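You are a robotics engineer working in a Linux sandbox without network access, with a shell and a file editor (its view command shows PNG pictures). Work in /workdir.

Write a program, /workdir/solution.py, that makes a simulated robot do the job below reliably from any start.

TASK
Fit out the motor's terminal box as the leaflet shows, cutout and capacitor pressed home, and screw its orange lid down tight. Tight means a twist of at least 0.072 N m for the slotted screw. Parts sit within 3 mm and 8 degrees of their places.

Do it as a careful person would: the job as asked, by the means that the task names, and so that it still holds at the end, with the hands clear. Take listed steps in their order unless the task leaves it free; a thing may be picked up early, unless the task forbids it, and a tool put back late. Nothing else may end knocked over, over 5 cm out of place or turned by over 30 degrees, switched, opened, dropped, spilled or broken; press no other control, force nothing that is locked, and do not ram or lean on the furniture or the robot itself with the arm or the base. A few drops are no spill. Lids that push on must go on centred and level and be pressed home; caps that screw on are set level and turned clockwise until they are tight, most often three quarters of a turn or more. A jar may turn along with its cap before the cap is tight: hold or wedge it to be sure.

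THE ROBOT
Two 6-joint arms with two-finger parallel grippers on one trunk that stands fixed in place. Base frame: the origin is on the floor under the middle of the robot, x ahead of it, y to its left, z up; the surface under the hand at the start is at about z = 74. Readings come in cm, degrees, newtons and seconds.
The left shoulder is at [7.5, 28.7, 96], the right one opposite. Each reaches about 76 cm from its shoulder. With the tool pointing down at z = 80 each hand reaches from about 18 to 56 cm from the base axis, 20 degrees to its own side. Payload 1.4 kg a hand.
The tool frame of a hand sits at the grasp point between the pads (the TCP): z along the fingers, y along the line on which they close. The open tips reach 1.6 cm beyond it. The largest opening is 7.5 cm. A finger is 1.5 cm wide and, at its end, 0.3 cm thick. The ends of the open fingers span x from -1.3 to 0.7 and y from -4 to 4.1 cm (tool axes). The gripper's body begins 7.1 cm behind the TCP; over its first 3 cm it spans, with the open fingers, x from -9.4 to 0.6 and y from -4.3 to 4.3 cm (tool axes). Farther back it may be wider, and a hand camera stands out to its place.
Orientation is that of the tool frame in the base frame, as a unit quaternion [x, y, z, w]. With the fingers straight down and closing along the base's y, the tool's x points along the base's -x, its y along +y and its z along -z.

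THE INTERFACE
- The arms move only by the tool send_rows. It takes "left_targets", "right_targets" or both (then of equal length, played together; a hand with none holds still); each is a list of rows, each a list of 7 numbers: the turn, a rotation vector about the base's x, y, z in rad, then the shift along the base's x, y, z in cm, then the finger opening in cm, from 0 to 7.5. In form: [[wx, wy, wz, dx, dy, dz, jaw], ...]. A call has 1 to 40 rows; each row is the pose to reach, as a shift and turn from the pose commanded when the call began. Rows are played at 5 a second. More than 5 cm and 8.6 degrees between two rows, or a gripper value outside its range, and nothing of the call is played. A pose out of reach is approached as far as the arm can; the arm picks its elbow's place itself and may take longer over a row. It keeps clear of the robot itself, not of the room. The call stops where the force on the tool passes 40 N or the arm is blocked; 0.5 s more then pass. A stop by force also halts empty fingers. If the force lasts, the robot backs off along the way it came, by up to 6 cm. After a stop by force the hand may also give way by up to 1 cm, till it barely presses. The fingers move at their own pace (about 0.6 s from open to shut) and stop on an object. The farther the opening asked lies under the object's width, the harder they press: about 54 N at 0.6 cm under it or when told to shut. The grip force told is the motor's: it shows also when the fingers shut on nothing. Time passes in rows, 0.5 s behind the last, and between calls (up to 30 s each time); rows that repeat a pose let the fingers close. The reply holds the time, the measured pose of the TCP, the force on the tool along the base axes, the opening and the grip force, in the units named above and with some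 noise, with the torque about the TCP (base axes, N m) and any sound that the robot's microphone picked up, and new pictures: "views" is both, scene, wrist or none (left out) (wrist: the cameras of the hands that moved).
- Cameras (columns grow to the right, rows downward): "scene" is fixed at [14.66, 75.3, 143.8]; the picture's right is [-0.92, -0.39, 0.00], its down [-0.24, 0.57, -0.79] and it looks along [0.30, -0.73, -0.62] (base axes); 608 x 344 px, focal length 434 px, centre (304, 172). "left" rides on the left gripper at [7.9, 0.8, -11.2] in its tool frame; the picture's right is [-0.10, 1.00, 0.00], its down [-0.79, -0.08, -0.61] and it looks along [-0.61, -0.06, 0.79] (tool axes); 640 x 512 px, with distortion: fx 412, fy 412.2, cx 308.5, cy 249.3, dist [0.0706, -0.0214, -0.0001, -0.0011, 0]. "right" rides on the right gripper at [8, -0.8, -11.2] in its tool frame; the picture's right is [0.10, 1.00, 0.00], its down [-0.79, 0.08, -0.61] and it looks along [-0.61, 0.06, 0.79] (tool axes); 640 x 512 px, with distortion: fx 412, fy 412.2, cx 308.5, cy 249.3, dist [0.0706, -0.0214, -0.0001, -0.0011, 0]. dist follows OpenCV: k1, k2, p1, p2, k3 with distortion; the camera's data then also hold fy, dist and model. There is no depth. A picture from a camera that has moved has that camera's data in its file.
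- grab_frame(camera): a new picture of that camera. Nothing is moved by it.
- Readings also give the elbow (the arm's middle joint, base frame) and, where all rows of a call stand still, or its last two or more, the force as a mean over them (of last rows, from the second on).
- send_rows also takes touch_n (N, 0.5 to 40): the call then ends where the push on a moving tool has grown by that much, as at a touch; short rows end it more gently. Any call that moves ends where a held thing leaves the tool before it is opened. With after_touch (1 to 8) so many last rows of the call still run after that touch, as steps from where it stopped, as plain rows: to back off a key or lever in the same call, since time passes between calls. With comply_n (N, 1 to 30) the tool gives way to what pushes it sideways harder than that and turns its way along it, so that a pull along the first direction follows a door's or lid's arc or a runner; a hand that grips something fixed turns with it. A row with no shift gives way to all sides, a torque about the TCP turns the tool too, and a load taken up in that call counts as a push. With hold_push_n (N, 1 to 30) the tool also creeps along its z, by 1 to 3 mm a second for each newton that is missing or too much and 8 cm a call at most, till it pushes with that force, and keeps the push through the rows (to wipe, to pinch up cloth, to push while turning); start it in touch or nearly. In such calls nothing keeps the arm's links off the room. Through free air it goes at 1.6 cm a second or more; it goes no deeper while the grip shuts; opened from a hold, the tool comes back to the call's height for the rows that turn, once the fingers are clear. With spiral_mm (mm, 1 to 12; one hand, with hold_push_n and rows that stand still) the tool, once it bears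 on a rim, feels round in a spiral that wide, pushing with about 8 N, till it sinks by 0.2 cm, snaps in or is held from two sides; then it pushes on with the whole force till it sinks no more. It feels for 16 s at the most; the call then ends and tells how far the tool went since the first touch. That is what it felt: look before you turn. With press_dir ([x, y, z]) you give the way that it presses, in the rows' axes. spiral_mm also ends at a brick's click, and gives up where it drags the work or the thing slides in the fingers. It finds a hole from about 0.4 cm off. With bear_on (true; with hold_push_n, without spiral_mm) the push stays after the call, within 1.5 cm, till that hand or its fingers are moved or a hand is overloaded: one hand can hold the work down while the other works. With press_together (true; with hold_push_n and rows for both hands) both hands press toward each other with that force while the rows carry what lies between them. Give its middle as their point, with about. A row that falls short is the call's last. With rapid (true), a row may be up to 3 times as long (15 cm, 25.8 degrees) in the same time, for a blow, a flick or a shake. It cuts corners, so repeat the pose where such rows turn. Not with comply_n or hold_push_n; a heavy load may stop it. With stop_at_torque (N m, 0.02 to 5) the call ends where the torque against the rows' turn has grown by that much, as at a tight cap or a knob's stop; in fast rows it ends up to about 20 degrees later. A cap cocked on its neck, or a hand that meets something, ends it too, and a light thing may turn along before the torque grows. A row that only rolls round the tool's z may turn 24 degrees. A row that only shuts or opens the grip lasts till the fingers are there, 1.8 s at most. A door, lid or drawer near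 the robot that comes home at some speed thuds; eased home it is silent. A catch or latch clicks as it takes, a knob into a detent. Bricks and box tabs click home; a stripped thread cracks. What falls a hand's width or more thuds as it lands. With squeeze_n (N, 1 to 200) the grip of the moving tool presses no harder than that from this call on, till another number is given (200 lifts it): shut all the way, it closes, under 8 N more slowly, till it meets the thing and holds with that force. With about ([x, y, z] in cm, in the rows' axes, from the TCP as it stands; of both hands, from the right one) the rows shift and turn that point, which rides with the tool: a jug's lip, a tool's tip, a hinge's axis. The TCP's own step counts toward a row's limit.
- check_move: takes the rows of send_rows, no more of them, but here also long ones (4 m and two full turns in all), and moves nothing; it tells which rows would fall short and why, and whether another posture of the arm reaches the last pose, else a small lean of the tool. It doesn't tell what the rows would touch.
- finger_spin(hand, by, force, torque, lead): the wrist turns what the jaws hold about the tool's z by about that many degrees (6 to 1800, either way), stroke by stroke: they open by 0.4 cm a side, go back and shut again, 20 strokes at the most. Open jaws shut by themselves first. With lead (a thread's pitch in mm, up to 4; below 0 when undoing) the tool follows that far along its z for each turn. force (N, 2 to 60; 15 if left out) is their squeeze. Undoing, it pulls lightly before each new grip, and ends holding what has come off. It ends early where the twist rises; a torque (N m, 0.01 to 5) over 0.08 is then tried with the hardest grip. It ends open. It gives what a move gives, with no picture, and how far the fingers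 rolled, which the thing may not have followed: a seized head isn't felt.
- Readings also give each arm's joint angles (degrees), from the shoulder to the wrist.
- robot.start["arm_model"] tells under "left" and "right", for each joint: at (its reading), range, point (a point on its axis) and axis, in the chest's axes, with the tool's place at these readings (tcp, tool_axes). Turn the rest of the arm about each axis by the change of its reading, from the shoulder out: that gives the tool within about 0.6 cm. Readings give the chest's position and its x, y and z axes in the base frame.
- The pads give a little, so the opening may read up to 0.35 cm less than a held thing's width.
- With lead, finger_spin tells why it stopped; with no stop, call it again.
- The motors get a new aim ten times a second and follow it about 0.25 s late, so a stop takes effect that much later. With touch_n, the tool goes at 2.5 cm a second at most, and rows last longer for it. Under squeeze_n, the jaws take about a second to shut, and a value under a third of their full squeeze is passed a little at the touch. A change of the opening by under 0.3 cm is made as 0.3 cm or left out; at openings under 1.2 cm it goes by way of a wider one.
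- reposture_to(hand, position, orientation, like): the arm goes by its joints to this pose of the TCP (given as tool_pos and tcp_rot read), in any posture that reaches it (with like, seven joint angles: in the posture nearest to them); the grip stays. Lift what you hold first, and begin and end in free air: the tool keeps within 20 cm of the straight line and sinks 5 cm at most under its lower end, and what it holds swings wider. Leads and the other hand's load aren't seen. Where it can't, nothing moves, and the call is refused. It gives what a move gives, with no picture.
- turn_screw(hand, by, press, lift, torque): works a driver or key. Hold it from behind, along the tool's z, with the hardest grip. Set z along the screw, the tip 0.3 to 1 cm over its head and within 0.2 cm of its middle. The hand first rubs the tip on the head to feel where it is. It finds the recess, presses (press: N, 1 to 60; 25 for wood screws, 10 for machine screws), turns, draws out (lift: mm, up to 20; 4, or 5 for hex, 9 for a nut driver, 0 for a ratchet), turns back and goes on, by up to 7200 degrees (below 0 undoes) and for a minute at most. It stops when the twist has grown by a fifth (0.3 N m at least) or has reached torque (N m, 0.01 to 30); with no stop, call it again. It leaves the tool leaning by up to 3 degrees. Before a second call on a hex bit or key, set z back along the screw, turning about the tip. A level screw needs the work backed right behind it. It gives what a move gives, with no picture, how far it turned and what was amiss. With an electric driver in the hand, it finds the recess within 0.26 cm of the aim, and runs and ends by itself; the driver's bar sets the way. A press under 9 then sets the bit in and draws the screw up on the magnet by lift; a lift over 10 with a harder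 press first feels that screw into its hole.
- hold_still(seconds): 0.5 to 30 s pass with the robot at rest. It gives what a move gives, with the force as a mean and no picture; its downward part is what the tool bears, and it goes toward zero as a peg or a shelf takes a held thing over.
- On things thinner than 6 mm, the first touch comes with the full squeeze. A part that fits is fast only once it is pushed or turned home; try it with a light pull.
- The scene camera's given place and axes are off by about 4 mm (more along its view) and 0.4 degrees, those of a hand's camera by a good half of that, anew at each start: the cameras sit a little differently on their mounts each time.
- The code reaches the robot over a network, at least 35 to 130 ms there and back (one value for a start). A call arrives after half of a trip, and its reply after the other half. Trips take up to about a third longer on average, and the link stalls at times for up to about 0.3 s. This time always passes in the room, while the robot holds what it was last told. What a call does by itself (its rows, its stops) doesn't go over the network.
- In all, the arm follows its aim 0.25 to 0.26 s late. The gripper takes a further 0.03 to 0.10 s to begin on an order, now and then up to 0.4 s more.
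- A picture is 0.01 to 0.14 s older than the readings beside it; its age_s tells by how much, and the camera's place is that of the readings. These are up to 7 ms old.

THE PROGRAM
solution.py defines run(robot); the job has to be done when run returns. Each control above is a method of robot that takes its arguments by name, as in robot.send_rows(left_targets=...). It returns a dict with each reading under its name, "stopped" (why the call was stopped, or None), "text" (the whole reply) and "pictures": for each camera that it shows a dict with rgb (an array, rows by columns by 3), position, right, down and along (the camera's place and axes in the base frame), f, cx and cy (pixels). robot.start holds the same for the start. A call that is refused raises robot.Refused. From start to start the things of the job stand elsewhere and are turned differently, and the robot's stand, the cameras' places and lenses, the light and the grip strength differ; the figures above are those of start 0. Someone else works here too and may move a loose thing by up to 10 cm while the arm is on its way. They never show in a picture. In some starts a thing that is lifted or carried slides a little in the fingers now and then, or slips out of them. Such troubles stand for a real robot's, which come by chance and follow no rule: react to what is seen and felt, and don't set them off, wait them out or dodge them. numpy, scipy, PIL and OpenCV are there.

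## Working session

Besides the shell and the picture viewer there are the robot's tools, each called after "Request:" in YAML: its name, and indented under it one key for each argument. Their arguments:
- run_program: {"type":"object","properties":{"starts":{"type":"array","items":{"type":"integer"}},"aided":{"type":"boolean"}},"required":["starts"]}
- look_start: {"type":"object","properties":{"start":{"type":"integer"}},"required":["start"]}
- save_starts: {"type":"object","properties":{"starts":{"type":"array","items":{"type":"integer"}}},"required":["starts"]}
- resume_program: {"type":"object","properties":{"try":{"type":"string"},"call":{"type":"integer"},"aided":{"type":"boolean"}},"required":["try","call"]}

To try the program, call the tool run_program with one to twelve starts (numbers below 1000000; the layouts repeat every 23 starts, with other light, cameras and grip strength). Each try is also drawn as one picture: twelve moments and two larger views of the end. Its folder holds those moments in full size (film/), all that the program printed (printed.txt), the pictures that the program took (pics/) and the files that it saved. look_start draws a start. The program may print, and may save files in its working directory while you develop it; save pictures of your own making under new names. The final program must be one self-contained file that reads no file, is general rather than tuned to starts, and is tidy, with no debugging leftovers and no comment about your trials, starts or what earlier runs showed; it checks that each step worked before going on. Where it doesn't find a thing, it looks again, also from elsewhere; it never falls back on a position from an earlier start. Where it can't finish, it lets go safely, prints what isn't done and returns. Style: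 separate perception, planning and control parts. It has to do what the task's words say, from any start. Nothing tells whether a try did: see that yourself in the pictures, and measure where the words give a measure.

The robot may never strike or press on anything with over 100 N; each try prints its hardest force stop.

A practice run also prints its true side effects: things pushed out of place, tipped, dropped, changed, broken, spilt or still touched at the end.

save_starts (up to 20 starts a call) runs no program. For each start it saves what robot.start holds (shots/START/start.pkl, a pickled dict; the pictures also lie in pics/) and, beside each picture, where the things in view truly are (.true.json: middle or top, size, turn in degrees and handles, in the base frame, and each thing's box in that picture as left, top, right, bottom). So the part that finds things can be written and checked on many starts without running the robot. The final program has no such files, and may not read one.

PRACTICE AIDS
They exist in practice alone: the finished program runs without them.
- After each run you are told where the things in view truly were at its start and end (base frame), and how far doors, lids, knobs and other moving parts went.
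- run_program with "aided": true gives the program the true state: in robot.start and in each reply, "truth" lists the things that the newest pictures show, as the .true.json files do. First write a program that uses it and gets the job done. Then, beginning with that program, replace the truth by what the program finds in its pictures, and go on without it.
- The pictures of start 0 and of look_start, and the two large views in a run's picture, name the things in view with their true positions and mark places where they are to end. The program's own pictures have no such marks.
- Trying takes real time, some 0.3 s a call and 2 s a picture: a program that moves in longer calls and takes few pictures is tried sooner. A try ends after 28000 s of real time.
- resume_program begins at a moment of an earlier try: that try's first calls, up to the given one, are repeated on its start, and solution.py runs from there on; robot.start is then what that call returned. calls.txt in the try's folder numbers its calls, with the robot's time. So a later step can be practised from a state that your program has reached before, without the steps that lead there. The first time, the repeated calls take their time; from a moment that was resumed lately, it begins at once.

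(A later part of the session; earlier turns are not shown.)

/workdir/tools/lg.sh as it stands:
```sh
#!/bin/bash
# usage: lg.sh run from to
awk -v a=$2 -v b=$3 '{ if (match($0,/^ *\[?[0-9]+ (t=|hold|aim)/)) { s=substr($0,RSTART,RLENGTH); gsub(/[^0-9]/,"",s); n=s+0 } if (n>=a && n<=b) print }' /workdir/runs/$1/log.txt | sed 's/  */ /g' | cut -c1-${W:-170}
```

```bash
cd /workdir && cat src/80_steps.py; cat src/25_parts.py
```

```text
class Job(Fitter):
    """The leaflet's steps, each tried till it is seen to have worked."""

    def __init__(self, robot):
        super().__init__(robot)
        self.holes = [frame(pos=hole + LID_PLATE * Z) for hole in HOLES]

    def persist(self, step, tries=10):
        """Does a step, and starts it over after any trouble that may be mended."""
        for attempt in range(tries):
            try:
                if attempt:
                    self.recover()
                return step()
            except Trouble as trouble:
                if isinstance(trouble, Missing) or attempt == tries - 1:
                    raise
                print(f"Trying again: {trouble}.")
            finally:
                if self.clutter:
                    self.clutter.slack = 0.0

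    def look_over(self):
        self.persist(self.survey, 3)
        self.map_bench(list(PARTS) + [SCREW] * (len(self.holes) - 1))

    def bring(self, part, seats):
        """Fetches a part, if need be by way of other places on the bench, and sets it into one of the seats."""
        goals = self.goals(part, seats)
        for _ in range(6):
            thing = self.locate(part)
            move = self.next_move(thing, goals)
            self.pick(thing, move)
            station = self.target(move, goals)
            if station and move.final:
                self.insert(station)
                return
            self.put_down(station)
        raise Trouble(f"the {part.name} does not get any nearer to its place")

    def sightings_of(self, place, distance, count=3, near=None, **wishes):
        """Pictures of a place in the box's frame from several sides, each with the site fitted to it. If a hand
        is near a site, its picture comes first."""
        views = []
        if near:
            with contextlib.suppress(Trouble):
                yield near.sight(), near
        for _ in range(count):
            views.append(self.look_at(apply(self.box, [place])[0], distance, views, **wishes))
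            site = Site(self, self.hands[views[-1].hand])
            with contextlib.suppress(Trouble):
                yield site.fit_to(views[-1]), site

    def seated(self, part, site, seat):
        """How far a part is from its seat, or None if it isn't there. Pictures that show it near its seat have to
        outnumber those that show it well away."""
        votes, tolerance = 0, {CAPACITOR: (0.3, 0.8, 0.45), SCREW: (0.45, 0.45, 0.6)}.get(part, (0.3, 0.3, 0.45))
        for view, site in self.sightings_of(seat[:3, 3], 18, 4, site):
            pose = find_seated(view, part, site.pose @ seat, site.screens())
            if pose is not None:
                offset = (inverse(site.pose) @ pose - seat)[:3, 3]
                miss = np.linalg.norm(offset / tolerance)
                votes += int(miss < 1) - int(miss > 1.5)
                if votes > 0:
                    return offset
        return None

    def install(self, part, seats):
        """Sets a part into one of the seats, unless it has dropped into one in a try that went wrong. Returns
        the seat, how far the part is from it, and whether it has snapped."""
        for fresh in (False, True):
            if fresh:
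                self.bring(part, seats)
            if self.aimed:
                site, seat = self.aimed[0], self.aimed[1] @ shift(z=SCREW_STANDS * (part is SCREW))
                snapped, offset = site.hand.snapped and fresh, self.seated(part, site if fresh else None, seat)
                self.aimed = None
                if offset is not None:
                    self.placed.append((part, seat))
                    return seat, offset, snapped
        self.lost.append(self.box[:3, 3])
        raise Trouble(f"the {part.name} is not in its place")

    def fit(self, part):
        seat, offset, snapped = self.persist(functools.partial(self.install, part, part.seats))
        off_centre = itertools.chain([abs(offset[1]) > 0.15], itertools.repeat(True))

        def press():
            if part is CAPACITOR and next(off_centre):
                self.centre_capacitor(seat)
            if not self.press_home(part, seat):
                raise Trouble(f"the {part.name} has not snapped home")

        if SEATINGS[part].snaps and not snapped:
            self.persist(press, 4)

    def lid_offset(self):
        """The lid's pose in the box's frame, seen from the side; None if no picture shows it on the box."""
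        views = []
        for _ in range(4):
            views.append(self.look_at(self.box[:3, 3] - Z, 22, views, self.box[:3, 0], 72, apply(self.box, WALLS.points)))
            offset = lid_on_box(views[-1], self.box)
            if offset is not None:
                return offset
        return None

    def cover(self):
        """Puts the lid on, and lifts and sets it again till its holes are over the box's."""
        aim = np.eye(4)
        for count in range(6):
            self.bring(LID, [aim @ seat for seat in LID.seats])
            self.aimed = None
            self.placed.append((LID, np.eye(4)))
            offset = self.lid_offset()
            if offset is not None and abs(offset[1, 3]) < LID_PLAY + 0.02 * count and offset[2, 3] < LID_LIP / 2:
                self.lid_slip = offset[1, 3]
                self.holes = [shift(y=-self.lid_slip) @ hole for hole in self.holes]
                return
            self.placed.pop()
            self.loose.append(Thing(LID, 0, self.box))
            self.loose[-1].pose = self.box @ (np.eye(4) if offset is None else offset)
            aim = aim if offset is None or abs(offset[1, 3]) > 0.25 else shift(y=-0.7 * offset[1, 3]) @ aim
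        raise Trouble("the lid does not sit squarely on the box")

    def screw_in(self, hole):
        """The entry of the screw that stands in a hole, among the placed parts; or None."""
        return next((p for p in self.placed if p[0] is SCREW and np.allclose(hole[:2, 3], p[1][:2, 3])), None)

    def start_screw(self):
        free = [hole for hole in self.holes if not self.screw_in(hole)]
        self.install(SCREW, [hole @ turn for hole in free for turn in SCREW.seats])

    def screw_height(self, hole):
        """How high a screw's head stands over the lid, seen from the side; None if no picture shows it."""
        for view, site in self.sightings_of(hole[:3, 3], 15, along=self.box[:3, 1], steepest=65):
            height = head_height(view, site.pose @ hole, site.screens())
            if height is not None:
                return height
        return None

    def tighten(self, hole):
        screw = self.screw_in(hole)
        if screw is None:
            raise Missing("there is no screw in this hole")
        others = [entry for entry in self.placed if entry is not screw]
        self.placed = others
        try:
            plan = plan_strokes([self.space(hand) for hand in self.usable], (self.box @ hole)[:3, 3])
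            if plan is None:
                raise Missing("the screw cannot be reached for turning")
            hand = self.hands[plan[0]]
            self.travel(hand, hand.arm.solve(shift(z=STROKE_LIFT + 1) @ plan[1][0]), STROKE_OPENING)
            tight = Driver(Site(self, hand), inverse(self.box) @ plan[1]).tighten(1.4 * SCREW_TURN)
            hand.reach(shift(z=1.5) @ hand.pose)
            height = self.screw_height(hole)
        finally:
            self.placed = others + [screw]
        if not tight or height is None or height > SCREW_SEATED + 0.15:
            raise Trouble("a screw is not yet tight on the lid")
        self.placed = others + [(SCREW, hole @ shift(z=SCREW_SEATED))]

    def steps(self):
        """Each step's name, the step, and whether the later ones depend on it."""
        yield "look over the bench", self.look_over, True
        for part in FITTINGS:
            yield f"fit the {part.name}", functools.partial(self.fit, part), True
        yield "put the lid on", functools.partial(self.persist, self.cover), True
        for number in range(len(self.holes)):
            yield f"set screw {number + 1}", functools.partial(self.persist, self.start_screw), False
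        for number in (0, 3, 1, 2):
            turn = functools.partial(self.tighten, self.holes[number])
            yield f"tighten the screw in hole {number + 1}", functools.partial(self.persist, turn, 4), False

    def withdraw(self):
        """Sets down what a hand still holds and takes both arms away from the work."""
        for step in (self.recover, *(functools.partial(self.park, hand) for hand in self.hands.values())):
            try:
                self.persist(step, 3)
            except Exception as trouble:
                print(f"While withdrawing: {trouble}.")


def run(robot):
    job, undone, blocked = Job(robot), [], False
    for name, step, needed in job.steps():
        try:
            if not blocked:
                step()
                continue
        except Exception as trouble:
            print(f"Could not {name}: {trouble}.")
            job.withdraw()
            blocked = needed or job.load is not None
        undone.append(name)
    job.withdraw()
    print("Not done: " + "; ".join(undone) + "." if undone else "The box is fitted out and its lid is screwed down.")


# ======================================================================================
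# The parts: how they rest, how they are held and where they belong in the box's frame.
# ======================================================================================

FLAT_RESTS = [np.eye(3), ry(90), rx(90), rx(180)]


class Part:
    """A hold is (closing axis, width, points of the part that may lie between the pads); a mark is
    (point, normal, colour); areas bound the part's size in a picture, in square cm. For each of its rests,
    the detours list those in which it may be set down to be gripped anew."""

    def __init__(self, name, shape, areas, marks, rests, holds, pads, seat, turns=(0, 180), feet=0.0, detours=None):
        self.name, self.shape, self.areas, self.marks, self.holds, self.pads = name, shape, areas, marks, holds, pads
        self.detours = detours or [range(rest + 1) for rest in range(len(rests))]
        self.rests = [frame(r, (0, 0, TABLE_Z + feet - (shape.points @ r[2]).min())) for r in rests]
        self.seats = [frame(rz(turn), seat) for turn in turns]
        self.low, self.high = shape.points.min(0), shape.points.max(0)
        self.radius = np.linalg.norm(self.high - self.low) / 2

    def resting(self, rest, place, yaw):
        return frame(rz(yaw), (place[0], place[1], 0)) @ self.rests[rest]

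    def yaw_range(self, rest):
        """After how many degrees about the vertical the resting part looks the same."""
        return 180 if len(self.seats) > 1 and abs(self.rests[rest][2, 2]) > 0.9 else 360


def face_marks(half, top, others, places):
    """Marks on the six faces of a brick; those along its y have several."""
    marks = [(side * half[1] * Y, side * Y, others) for side in (-1, 1)]
    for normal, colour in ((Z, top), (-Z, others), (X, others), (-X, others)):
        marks += [(normal * half + y * Y, normal, colour) for y in places]
    return marks


def cutout_marks():
    pins = [((0, y, -1.08) + 0.17 * normal, normal, "brass") for y in (-0.5, 0.5) for normal in (X, -X, Y, -Y, -Z)]
    return face_marks((0.8, 1.0, 0.65), "white", "black", (-0.4, 0, 0.4)) + pins


def capacitor_marks():
    marks = [(1.5 * ry(turn) @ Z + y * Y, ry(turn) @ Z, "white") for turn in (-60, 0, 60) for y in (-2, 2)]
    for side, colour in ((-1, "black"), (1, "white")):
        marks += [((x, 2.9 * side, z), side * Y, colour) for x in (-0.15, 0.15) for z in (-0.6, -0.3, 0)]
    return marks


SMALL_PADS = [(-0.15, 0.75), (0.0, 1.05), (0.1, 1.3)]
BLOCK = Part("terminal block", block_shape(), (3, 14), face_marks((0.8, 1.9, 0.75), "brass", "white", (-1.5, 0, 1.5)),
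             FLAT_RESTS, [(Y, 3.8, [(0, 0, 0)]), (X, 1.6, [(0, 0, 0)]), (Z, 1.5, [(0, 0, 0)])],
             SMALL_PADS, PEGS + (0, 0, 0.75))
CUTOUT = Part("thermal cutout", cutout_shape(), (1.6, 8), cutout_marks(),
              FLAT_RESTS + [ry(37)], [(Y, 2.0, [0.1 * Z, -0.2 * Z]), (X, 1.6, [0.1 * Z, -0.2 * Z])],
              SMALL_PADS, SOCKET + (0, 0, 0.65), detours=[(0, 4), (1, 4), (0, 2), (1, 3, 4), (4,)])
CAPACITOR = Part("capacitor", capacitor_shape(), (7, 30), capacitor_marks(),
                 [np.eye(3)], [(ry(roll) @ X, 2.9, [0 * Y, -0.4 * Y, 0.4 * Y]) for roll in (0, -12, 12, -24, 24, -36, 36)],
                 [(-0.25, 0.85), (-0.2, 1.05)], CLIPS + (0, 0.24, 1.48), turns=(0,), feet=-0.08)
GROMMET = Part("grommet", grommet_shape(), (1.6, 8), face_marks((0.71, 0.7, 0.94), "black", "black", (-0.3, 0, 0.3)),
               FLAT_RESTS, [(Y, 1.4, [(0, 0, 0.1)]), (X, 2.1, [(0, 0, 0.1)])],
               SMALL_PADS, (0, BOX_WALL / 2 - BOX_Y, -0.96))
LID = Part("lid", lid_shape(), (35, 260), [],
           [np.eye(3)], [(X, 2 * HOOD_X, [(0, y, 1.9) for y in (0, -1.5, 1.5)])],
           [(-0.3, 0.5), (0.0, 1.0)], (0, 0, 0), feet=LID_LIP)
SCREW = Part("screw", screw_shape(), (0.25, 2.2), [],
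             [ry(79.5)], [(Y, 0.88, [HEAD_HEIGHT / 2 * Z]), (ry(10.5) @ Z, 1.8, [-0.56 * Z])],
             [(-0.1, 1.25), (0.15, 1.25)], (0, 0, 0), turns=range(0, 360, 10))
FITTINGS = (BLOCK, CUTOUT, CAPACITOR, GROMMET)
PARTS = FITTINGS + (LID, SCREW)


@functools.lru_cache(maxsize=None)
def closed_box(slip):
    """The lid with the box under it, in the frame of the lid, which sits this far along the box's y."""
    edges = [LID.shape.edges, rectangle(0, 0, 0.0, 5.215, 6.415, 0.3), label_edges(0.2) - np.r_[slip * Y, 0, 0, 0]]
    return Shape(LID.shape.solids + [solid - slip * Y for solid in WALLS.solids], edges, 0.3)


class Seating:
    """How a part goes in. By heights above its seat: where it is stopped (each with the least and the greatest
    miss that ends there), below which it is surely in, down to where a trial is commanded, from where it is
    lowered, and down to where the fingers have room. Then the push that it gets while held (N), whether it has to
    snap home, and how exactly it has to be set along the box's y, where nothing guides it."""

    def __init__(self, ledges, inside, trial, above, release=0.0, push=3.0, snaps=False, slack=np.inf):
        self.ledges, self.inside, self.trial, self.above, self.release = ledges, inside, trial, above, release
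        self.push, self.snaps, self.slack = push, snaps, slack


ANY_MISS = (0.075, np.inf)
SCREW_LEDGES = {SHANK_LENGTH: (0.19, np.inf), SHANK_LENGTH - LID_PLATE: (0.1, 0.25)}
SEATINGS = {
    BLOCK: Seating({1.1: ANY_MISS}, 0.5, 0.45, 3.2, push=6),
    CUTOUT: Seating({0.6: ANY_MISS}, 0.33, -0.05, 3.1, push=18, snaps=True),
    CAPACITOR: Seating({1.6: ANY_MISS}, 1.2, 0.75, 3.0, release=0.8, push=0, snaps=True, slack=0.1),
    GROMMET: Seating({1.9: ANY_MISS, 1.6: ANY_MISS}, 1.25, 0.95, 3.0, push=9),
    LID: Seating({LID_LIP: ANY_MISS}, 0.2, -0.3, 3.0, slack=0.06),
    SCREW: Seating(SCREW_LEDGES, 0.84, 0.6, 3.0, release=0.7, push=0),
}
LID_PLAY, SCREW_STANDS, SCREW_SEATED, THREAD_PITCH = 0.12, 0.56, 0.05, 0.08
SCREW_TURN = 360 * (SCREW_STANDS - SCREW_SEATED) / THREAD_PITCH
```

```bash
cd /workdir && sed -n 1,330p src/40_planning.py
```

```text
# ======================================================================================
# Planning: what is in the way, free paths, viewpoints, grasps and regrasps.
# ======================================================================================

FAR, BENCH_SPARE, BENCH_RISE = 4.0, 1.2, 2.5
STROKE_OPENING, STROKE_LIFT = 1.8, 1.5
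JOINT_REACH = np.array([40.0, 40.0, 35.0, 22.0, 16.0, 10.0])


class Obstacle:
    """A cuboid whose edges along its z may be rounded, as far as to a cylinder."""

    def __init__(self, pose, half, rounding=0.0):
        self.pose, self.half, self.rounding = pose, np.array(half, float), rounding
        self.extent = np.abs(pose[:3, :3]) @ self.half

    def distance(self, points):
        out = np.abs((points - self.pose[:3, 3]) @ self.pose[:3, :3]) - self.half
        section = out[:, :2] + self.rounding
        side = np.linalg.norm(np.maximum(section, 0), axis=1) + np.minimum(section.max(1), 0) - self.rounding
        return np.hypot(np.maximum(side, 0), np.maximum(out[:, 2], 0)) + np.minimum(np.maximum(side, out[:, 2]), 0)


def bounds(pose, points):
    low, high = np.min(points, 0), np.max(points, 0)
    return Obstacle(pose @ frame(pos=(low + high) / 2), (high - low) / 2)


def part_obstacles(part, pose):
    if part is CAPACITOR:
        return [Obstacle(pose @ frame(rx(90), (0, -0.2, 0)), (1.5, 1.5, 3.1), 1.5)]
    return [bounds(pose, solid) for solid in part.shape.solids] if part is LID else [bounds(pose, part.shape.points)]


def motor_obstacles(box, slack):
    def barrel(y0, y1, radius):
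        return Obstacle(box @ frame(rx(90), (0, (y0 + y1) / 2, -8.3)), (radius, radius, (y1 - y0) / 2), radius)

    things = [barrel(-7, 7, 5.7 - slack), barrel(7, 10, 5.0 - slack), barrel(-9.6, -7, 3.6), barrel(-11.8, -9, 0.8)]
    things += [bounds(box, MOTOR_FOOT)] + [bounds(box, s) for s in BOX.solids]
    things += [Obstacle(box @ shift(x, y, -1.2), (0.6, 0.6, 1.2), 0.6) for x, y, _ in HOLES]
    things += [bounds(box, cuboid(-0.9, 0.9, -1.1, 1.1, -0.6, 0) + SOCKET)]
    for side in (-1, 1):
        things += [bounds(box, cuboid(x - 0.25, x + 0.25, side, side * 1.8, 0, 2.1) + CLIPS) for x in (-1.65, 1.65)]
    return things


DECK = bounds(np.eye(4), np.vstack([PLATFORM.points - 0.3, PLATFORM.points + 0.3]))
STAND = [DECK, Obstacle(shift(-3, 0, 130), (4, 4, 42), 4), Obstacle(shift(5, 0, 60), (9, 9, 27), 9)]
ARM_RADII = np.array([3.9, 3.3, 4.5, 4, 4, 4.5, 5, 5, 4, 4, 4])


def ball_grid(xs, ys, z, radius):
    return [(x, y, z, radius) for x in xs for y in ys]


def hand_balls(name, opening):
    """Spheres (x, y, z, radius) in the tool's frame that stand for the fingers, the gripper and its camera."""
    sections, balls = np.vstack([FINGER, FINGER_ROOT[1:]])[::-1], []
    for z in (1.37, 1.0, 0.55, 0.0, -0.7, -1.5, -2.4, -3.5, -4.8, -6.2):
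        back, front, thick = (np.interp(z, sections[:, 0], sections[:, k]) for k in (1, 2, 3))
        count = int(np.ceil((front - back - thick) / max(0.45, 0.9 * thick))) + 1
        xs = np.linspace(back + thick / 2, front - thick / 2, count)
        balls += ball_grid(xs, np.array([-1, 1]) * (opening + thick) / 2, z, thick / 2 * (1 if z > -1 else 1.25))
    balls += ball_grid(np.linspace(-8.3, -0.5, 4), np.linspace(-3.3, 3.3, 4), -8.5, 1.9)
    camera = CAMERA_MOUNT[name][:3, 3] - CAMERA_MOUNT[name][:3, 2]
    balls += [(*camera, 2.4), (-4.4, 0, -12.5, 3.7), (-4.4, 0, -16.6, 4.0)]
    return np.array(balls + ball_grid((0.8, 2.8, 4.8), (camera[1] / 2,), -12.0, 1.1))


def carried_balls(part, grip):
    axes = [np.linspace(a, b, int((b - a) / 1.6) + 2) for a, b in zip(part.low, part.high)]
    points = np.stack(np.meshgrid(*axes), -1).reshape(-1, 3)
    return np.c_[apply(grip, points), np.full(len(points), 0.1)]


def place_balls(arm, postures, balls):
    """Centres and radii of the hand's spheres and then the arm's, for an array of postures."""
    tool, axes, joints = arm.chain(postures)
    shoulder, elbow, pitch, wrist = (joints[:, k] for k in (1, 2, 3, 4))
    links = [wrist + 6.0 * axes[:, 4], wrist + 3.5 * axes[:, 4]]
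    links += [pitch + t * (elbow - pitch) for t in (0, 0.2, 0.4, 0.6, 0.8, 1)]
    links += [shoulder + t * (elbow - shoulder) for t in (0.7, 0.45, 0.2)]
    return np.concatenate([apply(tool, balls[:, :3]), np.stack(links, 1)], 1), np.r_[balls[:, 3], ARM_RADII]


def arm_obstacles(arm, posture, opening):
    """An arm at rest, for the other one to keep away from."""
    tool, _, joints = arm.chain(posture)
    things = [bounds(tool, cuboid(-9.4, 1, -3 - opening / 2, 3 + opening / 2, -20, TIP_Z))]
    things += [bounds(tool, cuboid(0, 11, -3, 3, -14.5, -9.5))]
    for a, b in zip(joints[1:4], joints[2:5]):
        turn = Rotation.align_vectors([b - a], [Z])[0].as_matrix()
        things.append(Obstacle(frame(turn, (a + b) / 2), (5.5, 5.5, np.linalg.norm(b - a) / 2 + 5), 5.5))
    return things


class Space:
    """The room in which one arm may move."""

    def __init__(self, arm, obstacles, floor=TABLE_Z):
        self.arm, self.name, self.obstacles, self.floor = arm, arm.name, STAND + list(obstacles), floor

    def distance(self, points, reach):
        """How far points are from the nearest obstacle, where that is less than reach."""
        gap = np.full(len(points), float(reach))
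        low, high = points.min(0) - reach, points.max(0) + reach
        for thing in self.obstacles:
            centre = thing.pose[:3, 3]
            if np.all(centre + thing.extent > low) and np.all(centre - thing.extent < high):
                near = np.flatnonzero(np.abs(points[:, 2] - centre[2]) < thing.extent[2] + reach)
                near = near[np.all(np.abs(points[near, :2] - centre[:2]) < thing.extent[:2] + reach, 1)]
                gap[near] = np.minimum(gap[near], thing.distance(points[near]))
        return gap

    def gaps(self, postures, balls):
        """The clearance of each of the hand's spheres, then of the arm's, for each posture."""
        centres, radii = place_balls(self.arm, postures, balls)
        gap = self.distance(centres.reshape(-1, 3), FAR + 5).reshape(centres.shape[:2])
        gap = np.minimum(gap, centres[..., 2] - self.floor)
        hand = slice(0, len(balls))
        for own in (centres[:, -1:], centres[:, -2:-1], centres[:, -3:-2], self.arm.base - 2 * Z):
            gap[:, hand] = np.minimum(gap[:, hand], np.linalg.norm(centres[:, hand] - own, axis=2) - 5.5)
        return np.minimum(gap - radii, FAR)[:, :-1]

    def clearance(self, postures, balls):
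        return self.gaps(np.atleast_2d(postures), balls).min(1)

    def strain(self, postures):
        """A cost that grows towards the joints' limits and a straight elbow; infinite beyond them."""
        room = self.arm.room(postures)
        bend = np.degrees(postures[..., 2] - JOINT_LOW[2])
        cost = (np.maximum(11 - room, 0) / 6) ** 2 + (np.maximum(26 - bend, 0) / 15) ** 2
        return np.where(room > 3, cost, np.inf)

    def work_cost(self, tools, opening, touch=0.1, penalty=np.inf):
        """The cost of working at these tool poses. Only the fingertips may come as close as touch; whatever comes
        too close adds the penalty."""
        postures = self.arm.solve(tools)
        cost = self.strain(postures)
        open_ = np.flatnonzero(np.isfinite(cost))
        if len(open_):
            balls = hand_balls(self.name, opening)
            need = np.r_[np.interp(balls[:, 2], (-7, -2, 0.5), (0.6, 0.3, touch)), np.ones(len(ARM_RADII) - 1)]
            spare = (self.gaps(postures[open_], balls) - need) / (need + 0.3 - touch)
            least = spare.min(1)
            cost[open_] += 1.5 * np.maximum(1 - least, 0) ** 2 + np.where(least > 0, 0, penalty)
        return cost

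    def in_view(self, tools, point):
        """Whether the hand's camera has a free line of sight to a point from these tool poses."""
        cameras = (tools @ CAMERA_MOUNT[self.name])[:, None, :3, 3]
        way = cameras + np.linspace(0.2, 0.9, 8)[:, None] * (point - cameras)
        return self.distance(way.reshape(-1, 3), 1).reshape(len(tools), -1).min(1) > 0.3


def resampled(path, step):
    """Postures at even steps along a path, with its two ends."""
    way = np.r_[0, np.cumsum(np.linalg.norm(np.diff(path, axis=0) * JOINT_REACH, axis=1))]
    at = np.linspace(0, way[-1], int(way[-1] / step) + 2)
    return np.stack([np.interp(at, way, angles) for angles in np.transpose(path)], 1)


def between(a, b):
    return resampled([a, b], 1.5)[1:]


class Route:
    """The search for postures from start to goal that keep a margin, except near these two."""

    def __init__(self, space, start, goal, balls, margin, rng):
        self.space, self.balls, self.margin, self.rng = space, balls, margin, rng
        self.ends = np.array([start, goal])
        self.at_ends = space.clearance(self.ends, balls) - 0.15

    def free_count(self, steps):
        """How many of these postures are free before the first that is not."""
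        away = np.linalg.norm((steps[:, None] - self.ends) * JOINT_REACH, axis=2)
        need = np.minimum(self.margin, (self.at_ends + 0.06 * self.margin * away).min(1))
        for begin in range(0, len(steps), 12):
            blocked = self.space.clearance(steps[begin : begin + 12], self.balls) < need[begin : begin + 12]
            if blocked.any():
                return begin + blocked.argmax()
        return len(steps)

    def grow(self, tree, target):
        """Extends a tree of paths towards a posture; returns the share of the way that it got."""
        path = min(tree, key=lambda p: np.linalg.norm((p[-1] - target) * JOINT_REACH))
        steps = between(path[-1], target)
        count = self.free_count(steps)
        if count:
            tree.append(np.vstack([path, steps if count == len(steps) else steps[: count * 2 // 3 + 1]]))
        return count / len(steps)

    def straightened(self, path):
        """A path with as few detours of any joint as random short cuts leave."""
        for _ in range(80):
            i, j = np.sort(np.clip(self.rng.integers(-5, len(path) + 5, 2), 0, len(path) - 1))
            joints = self.rng.random(6) < self.rng.choice([0.3, 0.7, 1.0])
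            if j - i > 2 and joints.any():
                cut = resampled(np.where(joints, np.linspace(path[i], path[j], j - i + 1), path[i : j + 1]), 1.5)
                if self.free_count(cut) == len(cut):
                    path = np.vstack([path[:i], cut, path[j + 1 :]])
        return path

    def find(self, rounds):
        trees = [[end[None]] for end in self.ends]
        if self.grow(trees[0], self.ends[1]) == 1:
            return self.ends
        low, high = self.space.arm.limits()
        low, high = np.minimum(low + 0.07, self.ends.min(0)), np.maximum(high - 0.07, self.ends.max(0))
        for k in range(rounds):
            own, other, spread = trees[k % 2], trees[1 - k % 2], self.rng.choice([0.15, 0.4, 0.9])
            target = np.clip(self.ends[k % 2] + self.rng.normal(0, spread, 6) - (0, spread, 0, 0, 0, 0), low, high)
            if self.grow(own, target) > 0 and self.grow(other, own[-1][-1]) == 1:
                return resampled(self.straightened(np.vstack([trees[0][-1], trees[1][-1][-2::-1]])), 2.8)
        return None


def way_out(space, posture, balls, later):
    """Postures on a straight way up or back from one that is close to things, to where the later spheres have room."""
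    tool, best = space.arm.forward(posture), (space.clearance(posture, later)[0] + 0.1, posture[None])
    for way in (Z, unit(Z - tool[:3, 2]), -tool[:3, 2]) * bool(best[0] < 2.3):
        line = np.vstack([posture, space.arm.solve(frame(pos=np.outer(np.arange(1, 6), way)) @ tool)])
        smooth = (np.abs(np.diff(line, axis=0)).max(1) < 0.25) & (space.arm.room(line[1:]) > 2)
        for last in 1 + np.flatnonzero(np.cumprod(smooth & (np.diff(space.clearance(line, balls)) > -0.1))):
            best = max(best, (min(space.clearance(line[last], later)[0], 2.5) - 0.03 * last, line[: last + 1]), key=first)
    return best[1]


def plan_path(space, start, goal, balls, rng):
    """Postures that lead to a goal, closely spaced near things so that the arm goes slowly there; or None."""
    for margin, rounds in ((3.0, 120), (1.8, 250), (0.9, 400)):
        path = Route(space, start, goal, balls, margin, rng).find(rounds)
        if path is not None:
            legs = [resampled(path[k : k + 2], 1.2)[1:] for k in range(len(path) - 1)]
            return np.vstack([leg[np.r_[space.clearance(leg, balls)[:-1] < 1.8, True]] for leg in legs])
    return None


Grasps = collections.namedtuple("Grasps", "tool width cost")


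@functools.lru_cache(maxsize=None)
def all_grasps(part):
    """All ways to hold a part: the tool's pose in the part's frame, the width and a cost for each."""
    tools, widths, costs = [], [], []
    for rank, (axis, width, centres) in enumerate(part.holds):
        across = unit(np.cross(axis, X if axis[1] else Y))
        for side in (axis, -axis):
            turns = np.array([np.cross(side, across), side, across]).T @ ry(np.arange(0, 360, 5))
            for off_centre, centre in enumerate(centres):
                for shallow, (x, z) in enumerate(part.pads):
                    tools.append(frame(turns, centre - turns @ (x, 0, z)))
                    widths += [width] * len(turns)
                    costs += [0.3 * rank + 0.4 * shallow + 0.6 * (off_centre > 0)] * len(turns)
    return Grasps(np.vstack(tools), np.array(widths), np.array(costs))


def lean_of(tools):
    return np.degrees(np.arccos(np.clip(-tools[..., 2, 2], -1, 1)))


def lean_cost(tools):
    """Upright tools are preferred, and those whose camera looks down on the work."""
    lean = lean_of(tools)
    sight = np.degrees(np.arccos(np.clip(0.5 * tools[..., 2, 0] - 0.866 * tools[..., 2, 2], -1, 1)))
    return np.where(lean < 66, (lean / 40) ** 2 + (sight / 65) ** 4, np.inf)


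class Station:
    """A pose at which a part is taken or left, with the jaws' spare opening, the height to come from, how near
    the fingertips may come to things, the tool's lean beyond which the part is hard to keep hold of, and the
    station at which the part comes to rest once it is let go."""

    def __init__(self, pose, spare, rise, touch=0.1, steepest=90):
        self.pose, self.spare, self.rise, self.touch, self.steepest = pose, spare, rise, touch, steepest
        self.settles = self

    def rough_costs(self, space, grasps):
        tools = self.pose @ grasps.tool
        cost = lean_cost(tools) + 0.8 * np.maximum(lean_of(tools) - self.steepest, 0)
        open_ = np.flatnonzero(np.isfinite(cost))
        cost[open_] += space.strain(space.arm.solve(tools[open_]))
        if DECK.distance(self.pose[None, :3, 3])[0] < 16:
            cameras = (shift(z=self.rise) @ tools @ CAMERA_MOUNT[space.name])[:, :3, 3]
            for share in np.linspace(0.2, 0.9, 8):
                cost[DECK.distance(cameras + share * (self.pose[:3, 3] - cameras)) < 0.6] = np.inf
        return cost

    def costs(self, space, grasps, wanted):
        """The cost of each wanted grasp here, with the straight way up from it."""
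        cost = np.where(wanted, self.rough_costs(space, grasps), np.inf)
        for width in np.unique(grasps.width):
            opening = min(width + self.spare, FULL_OPENING)
            for height, weight in ((0, 1.0), (self.rise, 0.3), (self.rise / 3, 0.0)):
                open_ = np.flatnonzero(np.isfinite(cost) & (grasps.width == width))
                more = space.work_cost(shift(z=height) @ self.pose @ grasps.tool[open_], opening, self.touch)
                cost[open_] += np.where(np.isfinite(more), weight * np.minimum(more, 99), np.inf)
        return cost


def on_bench(part, pose):
    return Station(pose, BENCH_SPARE, BENCH_RISE, -0.05 if part is SCREW else 0.15)


def bench_stops(part, rests, space, clutter, box, count=4):
    """Stations at free places of the bench, in every direction that fits: some that are easy to reach for each
    arm, and some for both. A part that has to be turned over may also be let go while it still leans."""
    steps, core = np.arange(-38, 39), min(part.radius, part.high[0] + 1.0)
    places = np.array([(x, y, 0) for x in steps for y in steps]) + (*box[:2, 3], TABLE_Z + 0.5)
    places = places[clutter.bare_around(places, max(int(core), 4))]
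    room = space.distance(places, 20) - core
    left, right = (np.abs(np.linalg.norm((places - base)[:, :2], axis=1) - 36) for base in ARM_BASE.values())
    merit = np.where(room > 1.0, 3 * np.sqrt(room.clip(0, 10)), -np.inf) - 0.8 * np.maximum(9 - clutter.inland(places), 0)
    ways = [(rest, twin) for rest in rests for twin in ((0, 180) if part.yaw_range(rest) > 180 and rest else (0,))]
    poses, body = [], carried_balls(part, np.eye(4))[:, :3]
    for effort in [np.maximum(left, right), left, right] * count:
        if np.isfinite(merit).any():
            place = places[np.argmax(merit - 0.3 * effort)]
            merit[np.linalg.norm(places - place, axis=1) < 6] = -np.inf
            poses += [part.resting(rest, place, yaw) @ frame(rz(twin)) for yaw in range(0, 360, 30) for rest, twin in ways]
    stops = [on_bench(part, pose) for pose in poses if space.distance(apply(pose, body), 3).min() > 1.3]
    turned_over = any(0 < rest < len(FLAT_RESTS) for rest in rests)
    for flat, tip in zip(stops * turned_over, itertools.cycle((ry(13), rx(13), ry(-13), rx(-13), ry(13)))):
        tipped = flat.pose @ frame(tip)
        if np.abs(flat.pose[2, :3]).max() > 0.99:
            stops.append(on_bench(part, shift(z=TABLE_Z - apply(tipped, part.shape.points)[:, 2].min()) @ tipped))
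```

```bash
cd /workdir && sed -n 330,620p src/40_planning.py
```

```text
            stops.append(on_bench(part, shift(z=TABLE_Z - apply(tipped, part.shape.points)[:, 2].min()) @ tipped))
            stops[-1].settles = flat
    return stops


class Move:
    """One pick and place: by which hand, with which grasp, and whereto. The jaws come with the tool at a pose in
    the part's frame; if that is askew, they turn the part as they shut and it ends with another grip."""

    def __init__(self, hand, tool, width, target, final, cost):
        self.hand, self.tool, self.width, self.target, self.final, self.cost = hand, tool, width, target, final, cost
        self.grip, self.opening, self.askew, self.sink = inverse(tool), min(width + BENCH_SPARE, FULL_OPENING), False, 0.0


def plan_moves(part, source, goals, stops, spaces, bias=0.0):
    """The cheapest chain of moves from a station to one of the goals, by way of stops on the bench if needed."""
    grasps = all_grasps(part)
    own = np.tile(grasps.cost + 4.0, len(spaces))
    everything = np.ones(len(own), bool)

    def exact(station, wanted):
        return np.concatenate([station.costs(s, grasps, w) for s, w in zip(spaces, np.split(wanted, len(spaces)))])

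    def move(column, target, final, cost):
        hand, index = divmod(column, len(grasps.cost))
        return Move(spaces[hand].name, grasps.tool[index], grasps.width[index], target, final, cost)

    take = exact(source, everything) + own + bias
    at_goals = np.array([exact(goal, everything) for goal in goals])
    leave = 2 * at_goals.min(0)
    if not (np.isfinite(take).any() and np.isfinite(leave).any()):
        return None
    column = int(np.argmin(take + leave))
    best = [move(column, goals[at_goals[:, column].argmin()], True, (take + leave)[column])]
    if best[0].cost < take.min() + leave.min() + 4.0:
        return best
    stops = stops()
    table = np.array([np.concatenate([s.rough_costs(space, grasps) for space in spaces]) for s in stops])
    checked, settled = np.zeros(len(stops), bool), np.array([stops.index(stop.settles) for stop in stops], int)
    for most in (2, 3, 4):
        while len(stops):
            held, rested = [take], []
            for _ in range(most - 1):
                rested.append((held[-1] + table).min(1))
                held.append((rested[-1][:, None] + table[settled]).min(0) + own)
            column = int(np.argmin(held[-1] + leave))
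            cost = (held[-1] + leave)[column]
            if not cost < best[0].cost:
                break
            moves, used = [move(column, goals[at_goals[:, column].argmin()], True, cost)], []
            for before, at_stop in zip(held[-2::-1], rested[::-1]):
                used.append(int(np.argmin(at_stop + table[settled, column])))
                column = int(np.argmin(before + table[used[-1]]))
                moves.insert(0, move(column, stops[used[-1]], False, cost))
            used += list(settled[used])
            if checked[used].all():
                best = moves
                break
            for row in set(used):
                if not checked[row]:
                    table[row], checked[row] = exact(stops[row], np.isfinite(table[row])), True
        if np.isfinite(best[0].cost):
            return best
    return None


class Pinches:
    """Ways to pinch a lying part askew. Each is a square grasp's number, the shares of the greatest tilt and yaw
    by which the tool is turned away from that, and how far the jaws push the part along the bench as they shut."""

    def __init__(self, thing, space, width, spare):
        self.thing, self.space, self.width, self.opening = thing, space, width, min(width + spare, FULL_OPENING)
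        self.crowded = Space(space.arm, space.obstacles + part_obstacles(thing.part, thing.pose))
        self.grasps = all_grasps(thing.part)
        squares, balls = thing.pose @ self.grasps.tool, hand_balls(space.name, width)
        clear = (apply(squares, balls[:, :3])[..., 2] - balls[:, 3])[:, balls[:, 2] < -7].min(1) > TABLE_Z + 0.5
        self.level = np.flatnonzero(clear & (self.grasps.width == width) & (np.abs(squares[:, 2, 1]) < 0.3))

    def poses(self, ways):
        """The shut tool's poses with the fingertips clear of the bench, the grips that result, and their costs."""
        part, chosen, (tilt, yaw, push) = self.thing.part, self.level[ways[:, 0].astype(int)], ways[:, 1:].T
        square, most = self.thing.pose @ self.grasps.tool[chosen], (18, 28) if part is LID else (58, 50)
        facing, pivot = rz(heading(square[:, :3, 1].T)), apply(square, [Z])[:, 0]
        turn = rz(most[1] * yaw) @ facing @ ry(most[0] * tilt) @ np.swapaxes(facing, 1, 2)
        tools = frame(turn, pivot) @ frame(pos=-pivot) @ square
        lowest = apply(tools, finger_shape(self.width).points)[..., 2].min(1)
        back = frame(pos=np.outer(np.maximum(TABLE_Z - lowest, 0) / np.minimum(tools[:, 2, 2], -0.1), Z))
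        tools, grips = tools @ back, inverse(self.grasps.tool[chosen] @ back)
        tools[:, :2, 3] += push[:, None] * unit(tools[:, :2, 1])
        depth = apply(grips, part.holds[0][2][:1])[:, 0, 2] * (part is not LID)
        cost = self.grasps.cost[chosen] + 5 * (tilt**2 + yaw**2 + push**2) + 8 * np.maximum(depth - 1.2, 0) + lean_cost(tools) / 2
        return tools, grips, np.where(depth < TIP_Z + 0.1, cost + self.space.strain(self.space.arm.solve(tools)), np.inf)

    def sinks(self, tools):
        return (self.opening - self.width) / 2 * np.abs(tools[..., 2, 1])

    def costs(self, ways, penalty):
        tools, _, cost = self.poses(ways)
        low, high = (frame(pos=np.outer(self.sinks(tools) + z, Z)) @ tools for z in (0.3, BENCH_RISE))
        cost += sum(self.crowded.work_cost(raised, self.opening, 0.25, penalty) for raised in (low, high)) / 2
        cost[~self.space.in_view(high, self.thing.pose[:3, 3] + Z / 2)] += penalty
        return cost + self.space.work_cost(tools, self.width, -0.05, penalty) + self.opening - self.width

    def best(self, rng, count=25000):
        """The cheapest ways and their costs, found by varying the better ones of a random lot less and less."""
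        low, high = (0, -1, -1, -1), (len(self.level) - 1, 1, 1, 1)
        ways = rng.uniform(low, high, (count, 4)) * (1, 1, 1, 0.3)
        ways = ways[np.isfinite(self.poses(ways)[2])][:1500]
        for spread in (0.15, 0.1, 0.06, 0.04, 0.02) * bool(len(ways)):
            ways = ways[np.argsort(self.costs(ways, 10))[:30]]
            varied = np.repeat(ways, 10, 0) + rng.normal(0, spread, (10 * len(ways), 4)) * (12, 1, 1, 2)
            ways = np.vstack([ways, np.clip(varied, low, high)])
        return sorted(zip(self.costs(ways, np.inf), ways), key=first)[:8] if len(ways) else []


def plan_fetch(thing, stops, spaces, rng):
    """A move that brings a part which cannot be gripped squarely to a better place on the bench; or None."""
    stops = [on_bench(thing.part, shift(z=0.3) @ s.pose) for s in stops if np.linalg.norm((s.pose - thing.pose)[:2, 3]) > 5]
    widths = np.unique(all_grasps(thing.part).width)
    kinds = [Pinches(thing, *choice) for choice in itertools.product(spaces, widths, (1.6, 2.6))]
    options = [(cost, way, kind) for kind in kinds if len(kind.level) for cost, way in kind.best(rng) if np.isfinite(cost)]
    for anyhow, (cost, way, kind) in itertools.product((False, True), sorted(options, key=first)[:16]):
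        (tool,), (grip,), _ = kind.poses(way[None])
        choices = [any_way_up(stop, thing.part, grip, kind.width) for stop in stops] if anyhow else stops
        stop, sink = easiest_stop(choices, kind.space, grip, kind.width), kind.sinks(tool)
        if stop:
            move = Move(kind.space.name, inverse(thing.pose) @ shift(z=sink) @ tool, kind.width, stop, False, cost)
            move.grip, move.opening, move.askew, move.sink = grip, kind.opening, True, sink
            return move
    return None


def easiest_stop(stops, space, grip, width):
    """The station at which a part that is held like this is best set down, upright if possible; or None."""
    grasp = Grasps(inverse(grip)[None], np.array([width]), [0])
    costs = [stop.costs(space, grasp, True)[0] + 3 * (stop.pose[2, 2] < 0.9) for stop in stops]
    return stops[int(np.argmin(costs))] if np.isfinite(costs).any() else None


def any_way_up(stop, part, grip, width):
    """A station near a stop at which an upright tool brings a part down to the bench, however it is held."""
    tool = frame(rz(heading((stop.pose @ inverse(grip))[:3, 1]) - 90) @ DOWN, stop.pose[:3, 3])
    lowest = apply(tool, np.vstack([apply(grip, part.shape.points), finger_shape(width).points]))[:, 2].min()
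    return Station(shift(z=TABLE_Z + 0.2 - lowest) @ tool @ grip, 0.5, stop.rise, -0.2)


def viewpoints(space, target, distances, rng, steepest, judge=None, count=5000, keep=300):
    """Postures from which the hand's camera has a free view of a point, each with a cost; judge may add to
    the costs of the camera's poses."""
    slant, around, spin = steepest * np.sqrt(rng.random(count)), *rng.uniform(0, 360, (2, count))
    camera = rz(around) @ ry(180 - slant) @ rz(spin)
    sight = camera @ unit(Z - 0.27 * Y)
    distance = rng.uniform(*distances, count)
    eyes = target - sight * distance[:, None]
    postures = space.arm.solve(frame(camera, eyes) @ inverse(CAMERA_MOUNT[space.name]))
    cost = space.strain(postures) + (np.degrees(np.arccos(-sight[:, 2])) / steepest) ** 2 + distance / distances[1]
    cost += judge(frame(camera, eyes)) if judge else 0
    keep = np.argsort(cost)[: min(keep, np.isfinite(cost).sum())]
    if not len(keep):
        return postures[:0], cost[:0]
    postures, cost, eyes = postures[keep], cost[keep], eyes[keep]
    way = target + (eyes - target)[:, None] * np.linspace(0.2, 1, 12)[:, None]
    in_sight = space.distance(way.reshape(-1, 3), 2).reshape(len(eyes), -1).min(1) > 1.2
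    good = in_sight & (space.clearance(postures, hand_balls(space.name, FULL_OPENING)) > 2.5)
    return postures[good], cost[good]


def spread_out(postures, cost, count, used=()):
    """Some of the postures, as unlike each other and the used ones as can be had cheaply."""
    chosen = list(used)
    for _ in range(min(count, len(postures))):
        apart = np.linalg.norm(postures[:, None] - np.array(chosen), axis=2).min(1) if chosen else 0
        chosen.append(postures[np.argmax(apart - 0.25 * cost)])
    return chosen[len(used) :]


def tour(postures, start):
    left = list(postures)
    while left:
        start = left.pop(int(np.argmin(np.linalg.norm((np.array(left) - start) * JOINT_REACH, axis=1))))
        yield start


def in_sight(view, camera, points, box):
    """Which points on the bench a camera with this view's lens would show clearly."""
    local, eye = apply(inverse(camera), points), camera[:3, 3]
    distance = np.linalg.norm(local, axis=1)
    clear = (local[:, 2] > 1) & (distance < 55) & (eye[2] - points[:, 2] > 0.55 * distance)
    clear &= view.sees(view.lens(local), 20)
    into_box = inverse(box)
    clear[clear] = ~PLATFORM.hides(points[clear], eye, -1.5)
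    clear[clear] = ~MOTOR.hides(apply(into_box, points[clear]), apply(into_box, [eye])[0], -1.5)
    return clear


def plan_sweep(spaces, lenses, views, points, box, rng, times=2, most=16):
    """Postures for each arm from which, together with the views so far, the points are all seen often enough."""
    wanted = np.full(len(points), times) - sum(in_sight(view, view.pose, points, box).astype(int) for view in views)
    options = []
    for space in spaces:
        postures = np.radians(rng.uniform((-110, -45, 40, 0, -50, -110), (110, 55, 130, 85, 50, 110), (2500, 6)))
        postures = postures[space.strain(postures) < 1]
        postures = postures[space.clearance(postures, hand_balls(space.name, FULL_OPENING)) > 2.5][:350]
        cameras = space.arm.forward(postures) @ CAMERA_MOUNT[space.name]
        options += [(space.name, q, in_sight(lenses[space.name], c, points, box)) for q, c in zip(postures, cameras)]
    chosen = {space.name: [] for space in spaces}
    for _ in range(most):
        gains = np.array([seen for _, _, seen in options]) @ np.maximum(wanted, 0) ** 2
        if gains.max() < 6:
            break
        name, posture, seen = options.pop(int(gains.argmax()))
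        chosen[name].append(posture)
        wanted = wanted - seen
    return chosen


def fingertips(tilt):
    """The pose of a leaning tool whose fingertips rest on the origin, with their pads' lowest part above it."""
    rot = DOWN @ ry(tilt)
    corners = np.array([(x, 0, z) for z, *edges, _ in FINGER[:2] for x in edges]) @ rot.T
    along = np.interp(tilt, (-45, -20, -8, 0, 8, 20, 43), (0.57, 0.4, 0.2, 0, -0.3, -0.5, -0.8))
    pad = rot @ (along, 0, np.interp(tilt, (20, 43), (TIP_Z, 1.2)))
    return frame(rot, (-pad[0], 0, -corners[:, 2].min()))


def plan_press(spaces, top, newtons, opening, yaws):
    """The arm and the tool's pose for pressing on a pose's origin; None if there is none. At a yaw of zero the
    fingers close along the pose's y."""
    tools = top @ np.array([frame(rz(yaw)) @ fingertips(tilt) for yaw in yaws for tilt in range(-40, 31, 5)])
    point, options = top[:3, 3], []
    for space in spaces:
        postures = space.arm.solve(tools)
        give = space.arm.give(postures, point, newtons)
        cost = lean_cost(tools) + space.strain(postures + give) + 3 * np.linalg.norm(give, axis=1)
        for height in (0.3, 3.0):
            cost += space.work_cost(shift(z=height) @ tools, opening)
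        options.append((cost.min(), space.name, tools[cost.argmin()]))
    cost, name, tool = min(options, key=first)
    return (name, tool) if np.isfinite(cost) else None


def plan_strokes(spaces, hole):
    """The arm and the tool's poses for the longest clockwise turn of a screw's head; None if it is too short."""
    yaws, options = np.arange(720, 0, -5), [(10, None)]
    for space in spaces:
        for tilt in range(-70, 46, 5):
            tools = frame(rz(yaws), hole) @ fingertips(tilt)
            cost = sum(space.work_cost(shift(z=z) @ tools[:72], STROKE_OPENING, 0.1) for z in (0.3, STROKE_LIFT))
            smooth = np.abs(np.diff(space.arm.solve(tools), axis=0, prepend=0)).max(1) < 0.3
            runs, count = ndimage.label(np.tile(np.isfinite(cost), 2) & smooth)
            for run in (np.flatnonzero(runs == k + 1)[:40] for k in range(count)):
                merit = 5 * (len(run) - 1) / (1 + 0.02 * cost[run % 72].mean() + 0.1 * (tilt > 0) + 0.03 * max(-45 - tilt, 0))
                options.append((merit, (space.name, tools[run])))
    return max(options, key=first)[1]


class Doubt:
    """Guesses at how far a held part truly is from where the pictures put it, which is least sure along the line
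    of sight. Each touch-down that is stopped makes some of them less likely."""

    def __init__(self, sight, spread, rng, count=4000):
        self.errors = spread * (rng.normal(0, 0.04, (count, 3)) + 0.11 * rng.standard_t(3, (count, 1)) * sight)
        self.weights = np.full(count, 1 / count)

    def stopped_at(self, offset, ledges):
        truly = offset + self.errors
        aside = np.linalg.norm(truly[:, :2], axis=1)
        chance = 0.004 + 0.08 * ((truly[:, 2] < max(ledges)) & (aside < 0.2))
        for height, (inner, outer) in ledges.items():
            over = (0.15 + ramp(aside - inner, -0.045, 0.045)) * (1 - ramp(aside - outer, 0, 0.1))
            chance += over * np.exp(-0.5 * ((truly[:, 2] - height) / 0.06) ** 2)
        self.weights *= chance
        self.weights /= self.weights.sum()

    def chance_below(self, height, level):
        return self.weights @ (height + self.errors[:, 2] < level)

    def aim(self, rng):
        """The seeming offset at which the part most likely is right over its seat."""
        tried = self.errors[rng.choice(len(self.errors), 150, p=self.weights)]
        near = np.exp(-np.sum((tried[:, None, :2] - self.errors[:, :2]) ** 2, 2) / (2 * 0.06**2)) * self.weights
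        best = near[near.sum(1).argmax()]
        return -best @ self.errors / best.sum()
```

```bash
cd /workdir && ls runs/070_start77 runs/070_start100; W=170 tools/lg.sh 070_start77 195 260 | head -120; cat dev/short.py; cat dev/t16.py
```

```text
runs/070_start100:
106_held.jpg
109_cutout.jpg
111_cutout.jpg
113_cutout.jpg
115_cutout.jpg
117_cutout.jpg
129_seated.jpg
152_pre.jpg
152_trouble.jpg
165_pre.jpg
173_held.jpg
186_pre.jpg
192_held.jpg
195_capac.jpg
197_capac.jpg
199_capac.jpg
201_capac.jpg
206_seated.jpg
230_pre.jpg
238_trouble.jpg
254_pre.jpg
261_trouble.jpg
276_trouble.jpg
68_pre.jpg
75_held.jpg
77_block.jpg
79_block.jpg
81_block.jpg
83_block.jpg
91_seated.jpg
99_pre.jpg
calls.txt
film
film.png
log.txt
pics
printed.txt
records.pkl
s1.ck
s2.ck
s3.ck
solution.py
spy.pkl
survey.ck

runs/070_start77:
102_pre.jpg
110_held.jpg
113_cutout.jpg
115_cutout.jpg
117_cutout.jpg
119_cutout.jpg
121_cutout.jpg
130_seated.jpg
137_pre.jpg
144_held.jpg
157_pre.jpg
164_held.jpg
167_capac.jpg
169_capac.jpg
171_capac.jpg
173_capac.jpg
178_seated.jpg
207_pre.jpg
214_trouble.jpg
221_pre.jpg
229_trouble.jpg
247_trouble.jpg
69_pre.jpg
77_held.jpg
79_block.jpg
81_block.jpg
83_block.jpg
85_block.jpg
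93_seated.jpg
calls.txt
film
film.png
log.txt
pics
printed.txt
records.pkl
s1.ck
s2.ck
s3.ck
solution.py
spy.pkl
survey.ck
 [197 t=379.4] heard: snap
 bear 16 [-0.17 0.03 -0.04] [ 0.3 0.8 15.3]
[199 t=382] pressed True
CHECKPOINT s3 call 199 t=382.4
[199 t=382] ===== fit the grommet
[204 t=397] PLAN grommet [59.94 1.82] rest 0 score 0.71 right stop [33.47 -2.09] lean -60 cost 17.9 ASKEW tilt 50 yaw 32 o 3.7 true ([60.0, 1.8, 74.9], 0, 178.0)
 again [-0.52 0.25 -0.06 -0.12]
[214 t=441] TROUBLE the fingers did not close on the grommet as they should
Trying again: the fingers did not close on the grommet as they should.
[218 t=449] PLAN grommet [60.03 2.64] rest 0 score 0.71 right stop [33.47 -2.09] lean -59 cost 27.1 ASKEW tilt 44 yaw 27 o 3.7 true ([60.0, 2.9, 74.9], 0, -166.0)
 again [ 0.06 0.47 -0.09 -0.12]
[229 t=494] TROUBLE the fingers did not close on the grommet as they should
Trying again: the fingers did not close on the grommet as they should.
[234 t=504] PLAN none grommet [59.32 3.96]
[237 t=542] PLAN none grommet [59.32 3.96]
[240 t=581] PLAN none grommet [59.32 3.96]
[243 t=620] PLAN none grommet [59.32 3.96]
[247 t=661] TROUBLE the grommet lies where it cannot be gripped
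from full import *
def few(self, degrees):
    self.site.sight(); self.commands = self.site.pose @ self.tools
    for _ in range(4): self.stroke()
    return True
Driver.tighten=few
_hh=lib.head_height
lib.head_height=lambda *a:(_hh(*a),0.0)[1]
Spy.cap=2700
from harness import *
c=load('/workdir/runs/070_start80/s7.ck',None); h=c.hands['right']
L=spylog('070_start80'); e=[e for e in L if e[0]==394][0]; rows=np.array(e[2]['right_targets'])
o=h.told.forward(h.command)
T=np.array([frame(exp_rot(r[:3])@o[:3,:3],o[:3,3]+r[3:6]) for r in rows]); Q=h.told.solve(T); Q=np.array([q+h.arm.error(q) for q in Q]); Q=np.vstack([h.posture,Q])
sp=c.space(h,planned=False)
for op in (1.55,7.5): print(op,sp.clearance(Q,hand_balls('right',op)))
print(apply(inverse(c.box),h.arm.forward(Q)[:,:3,3]))
```

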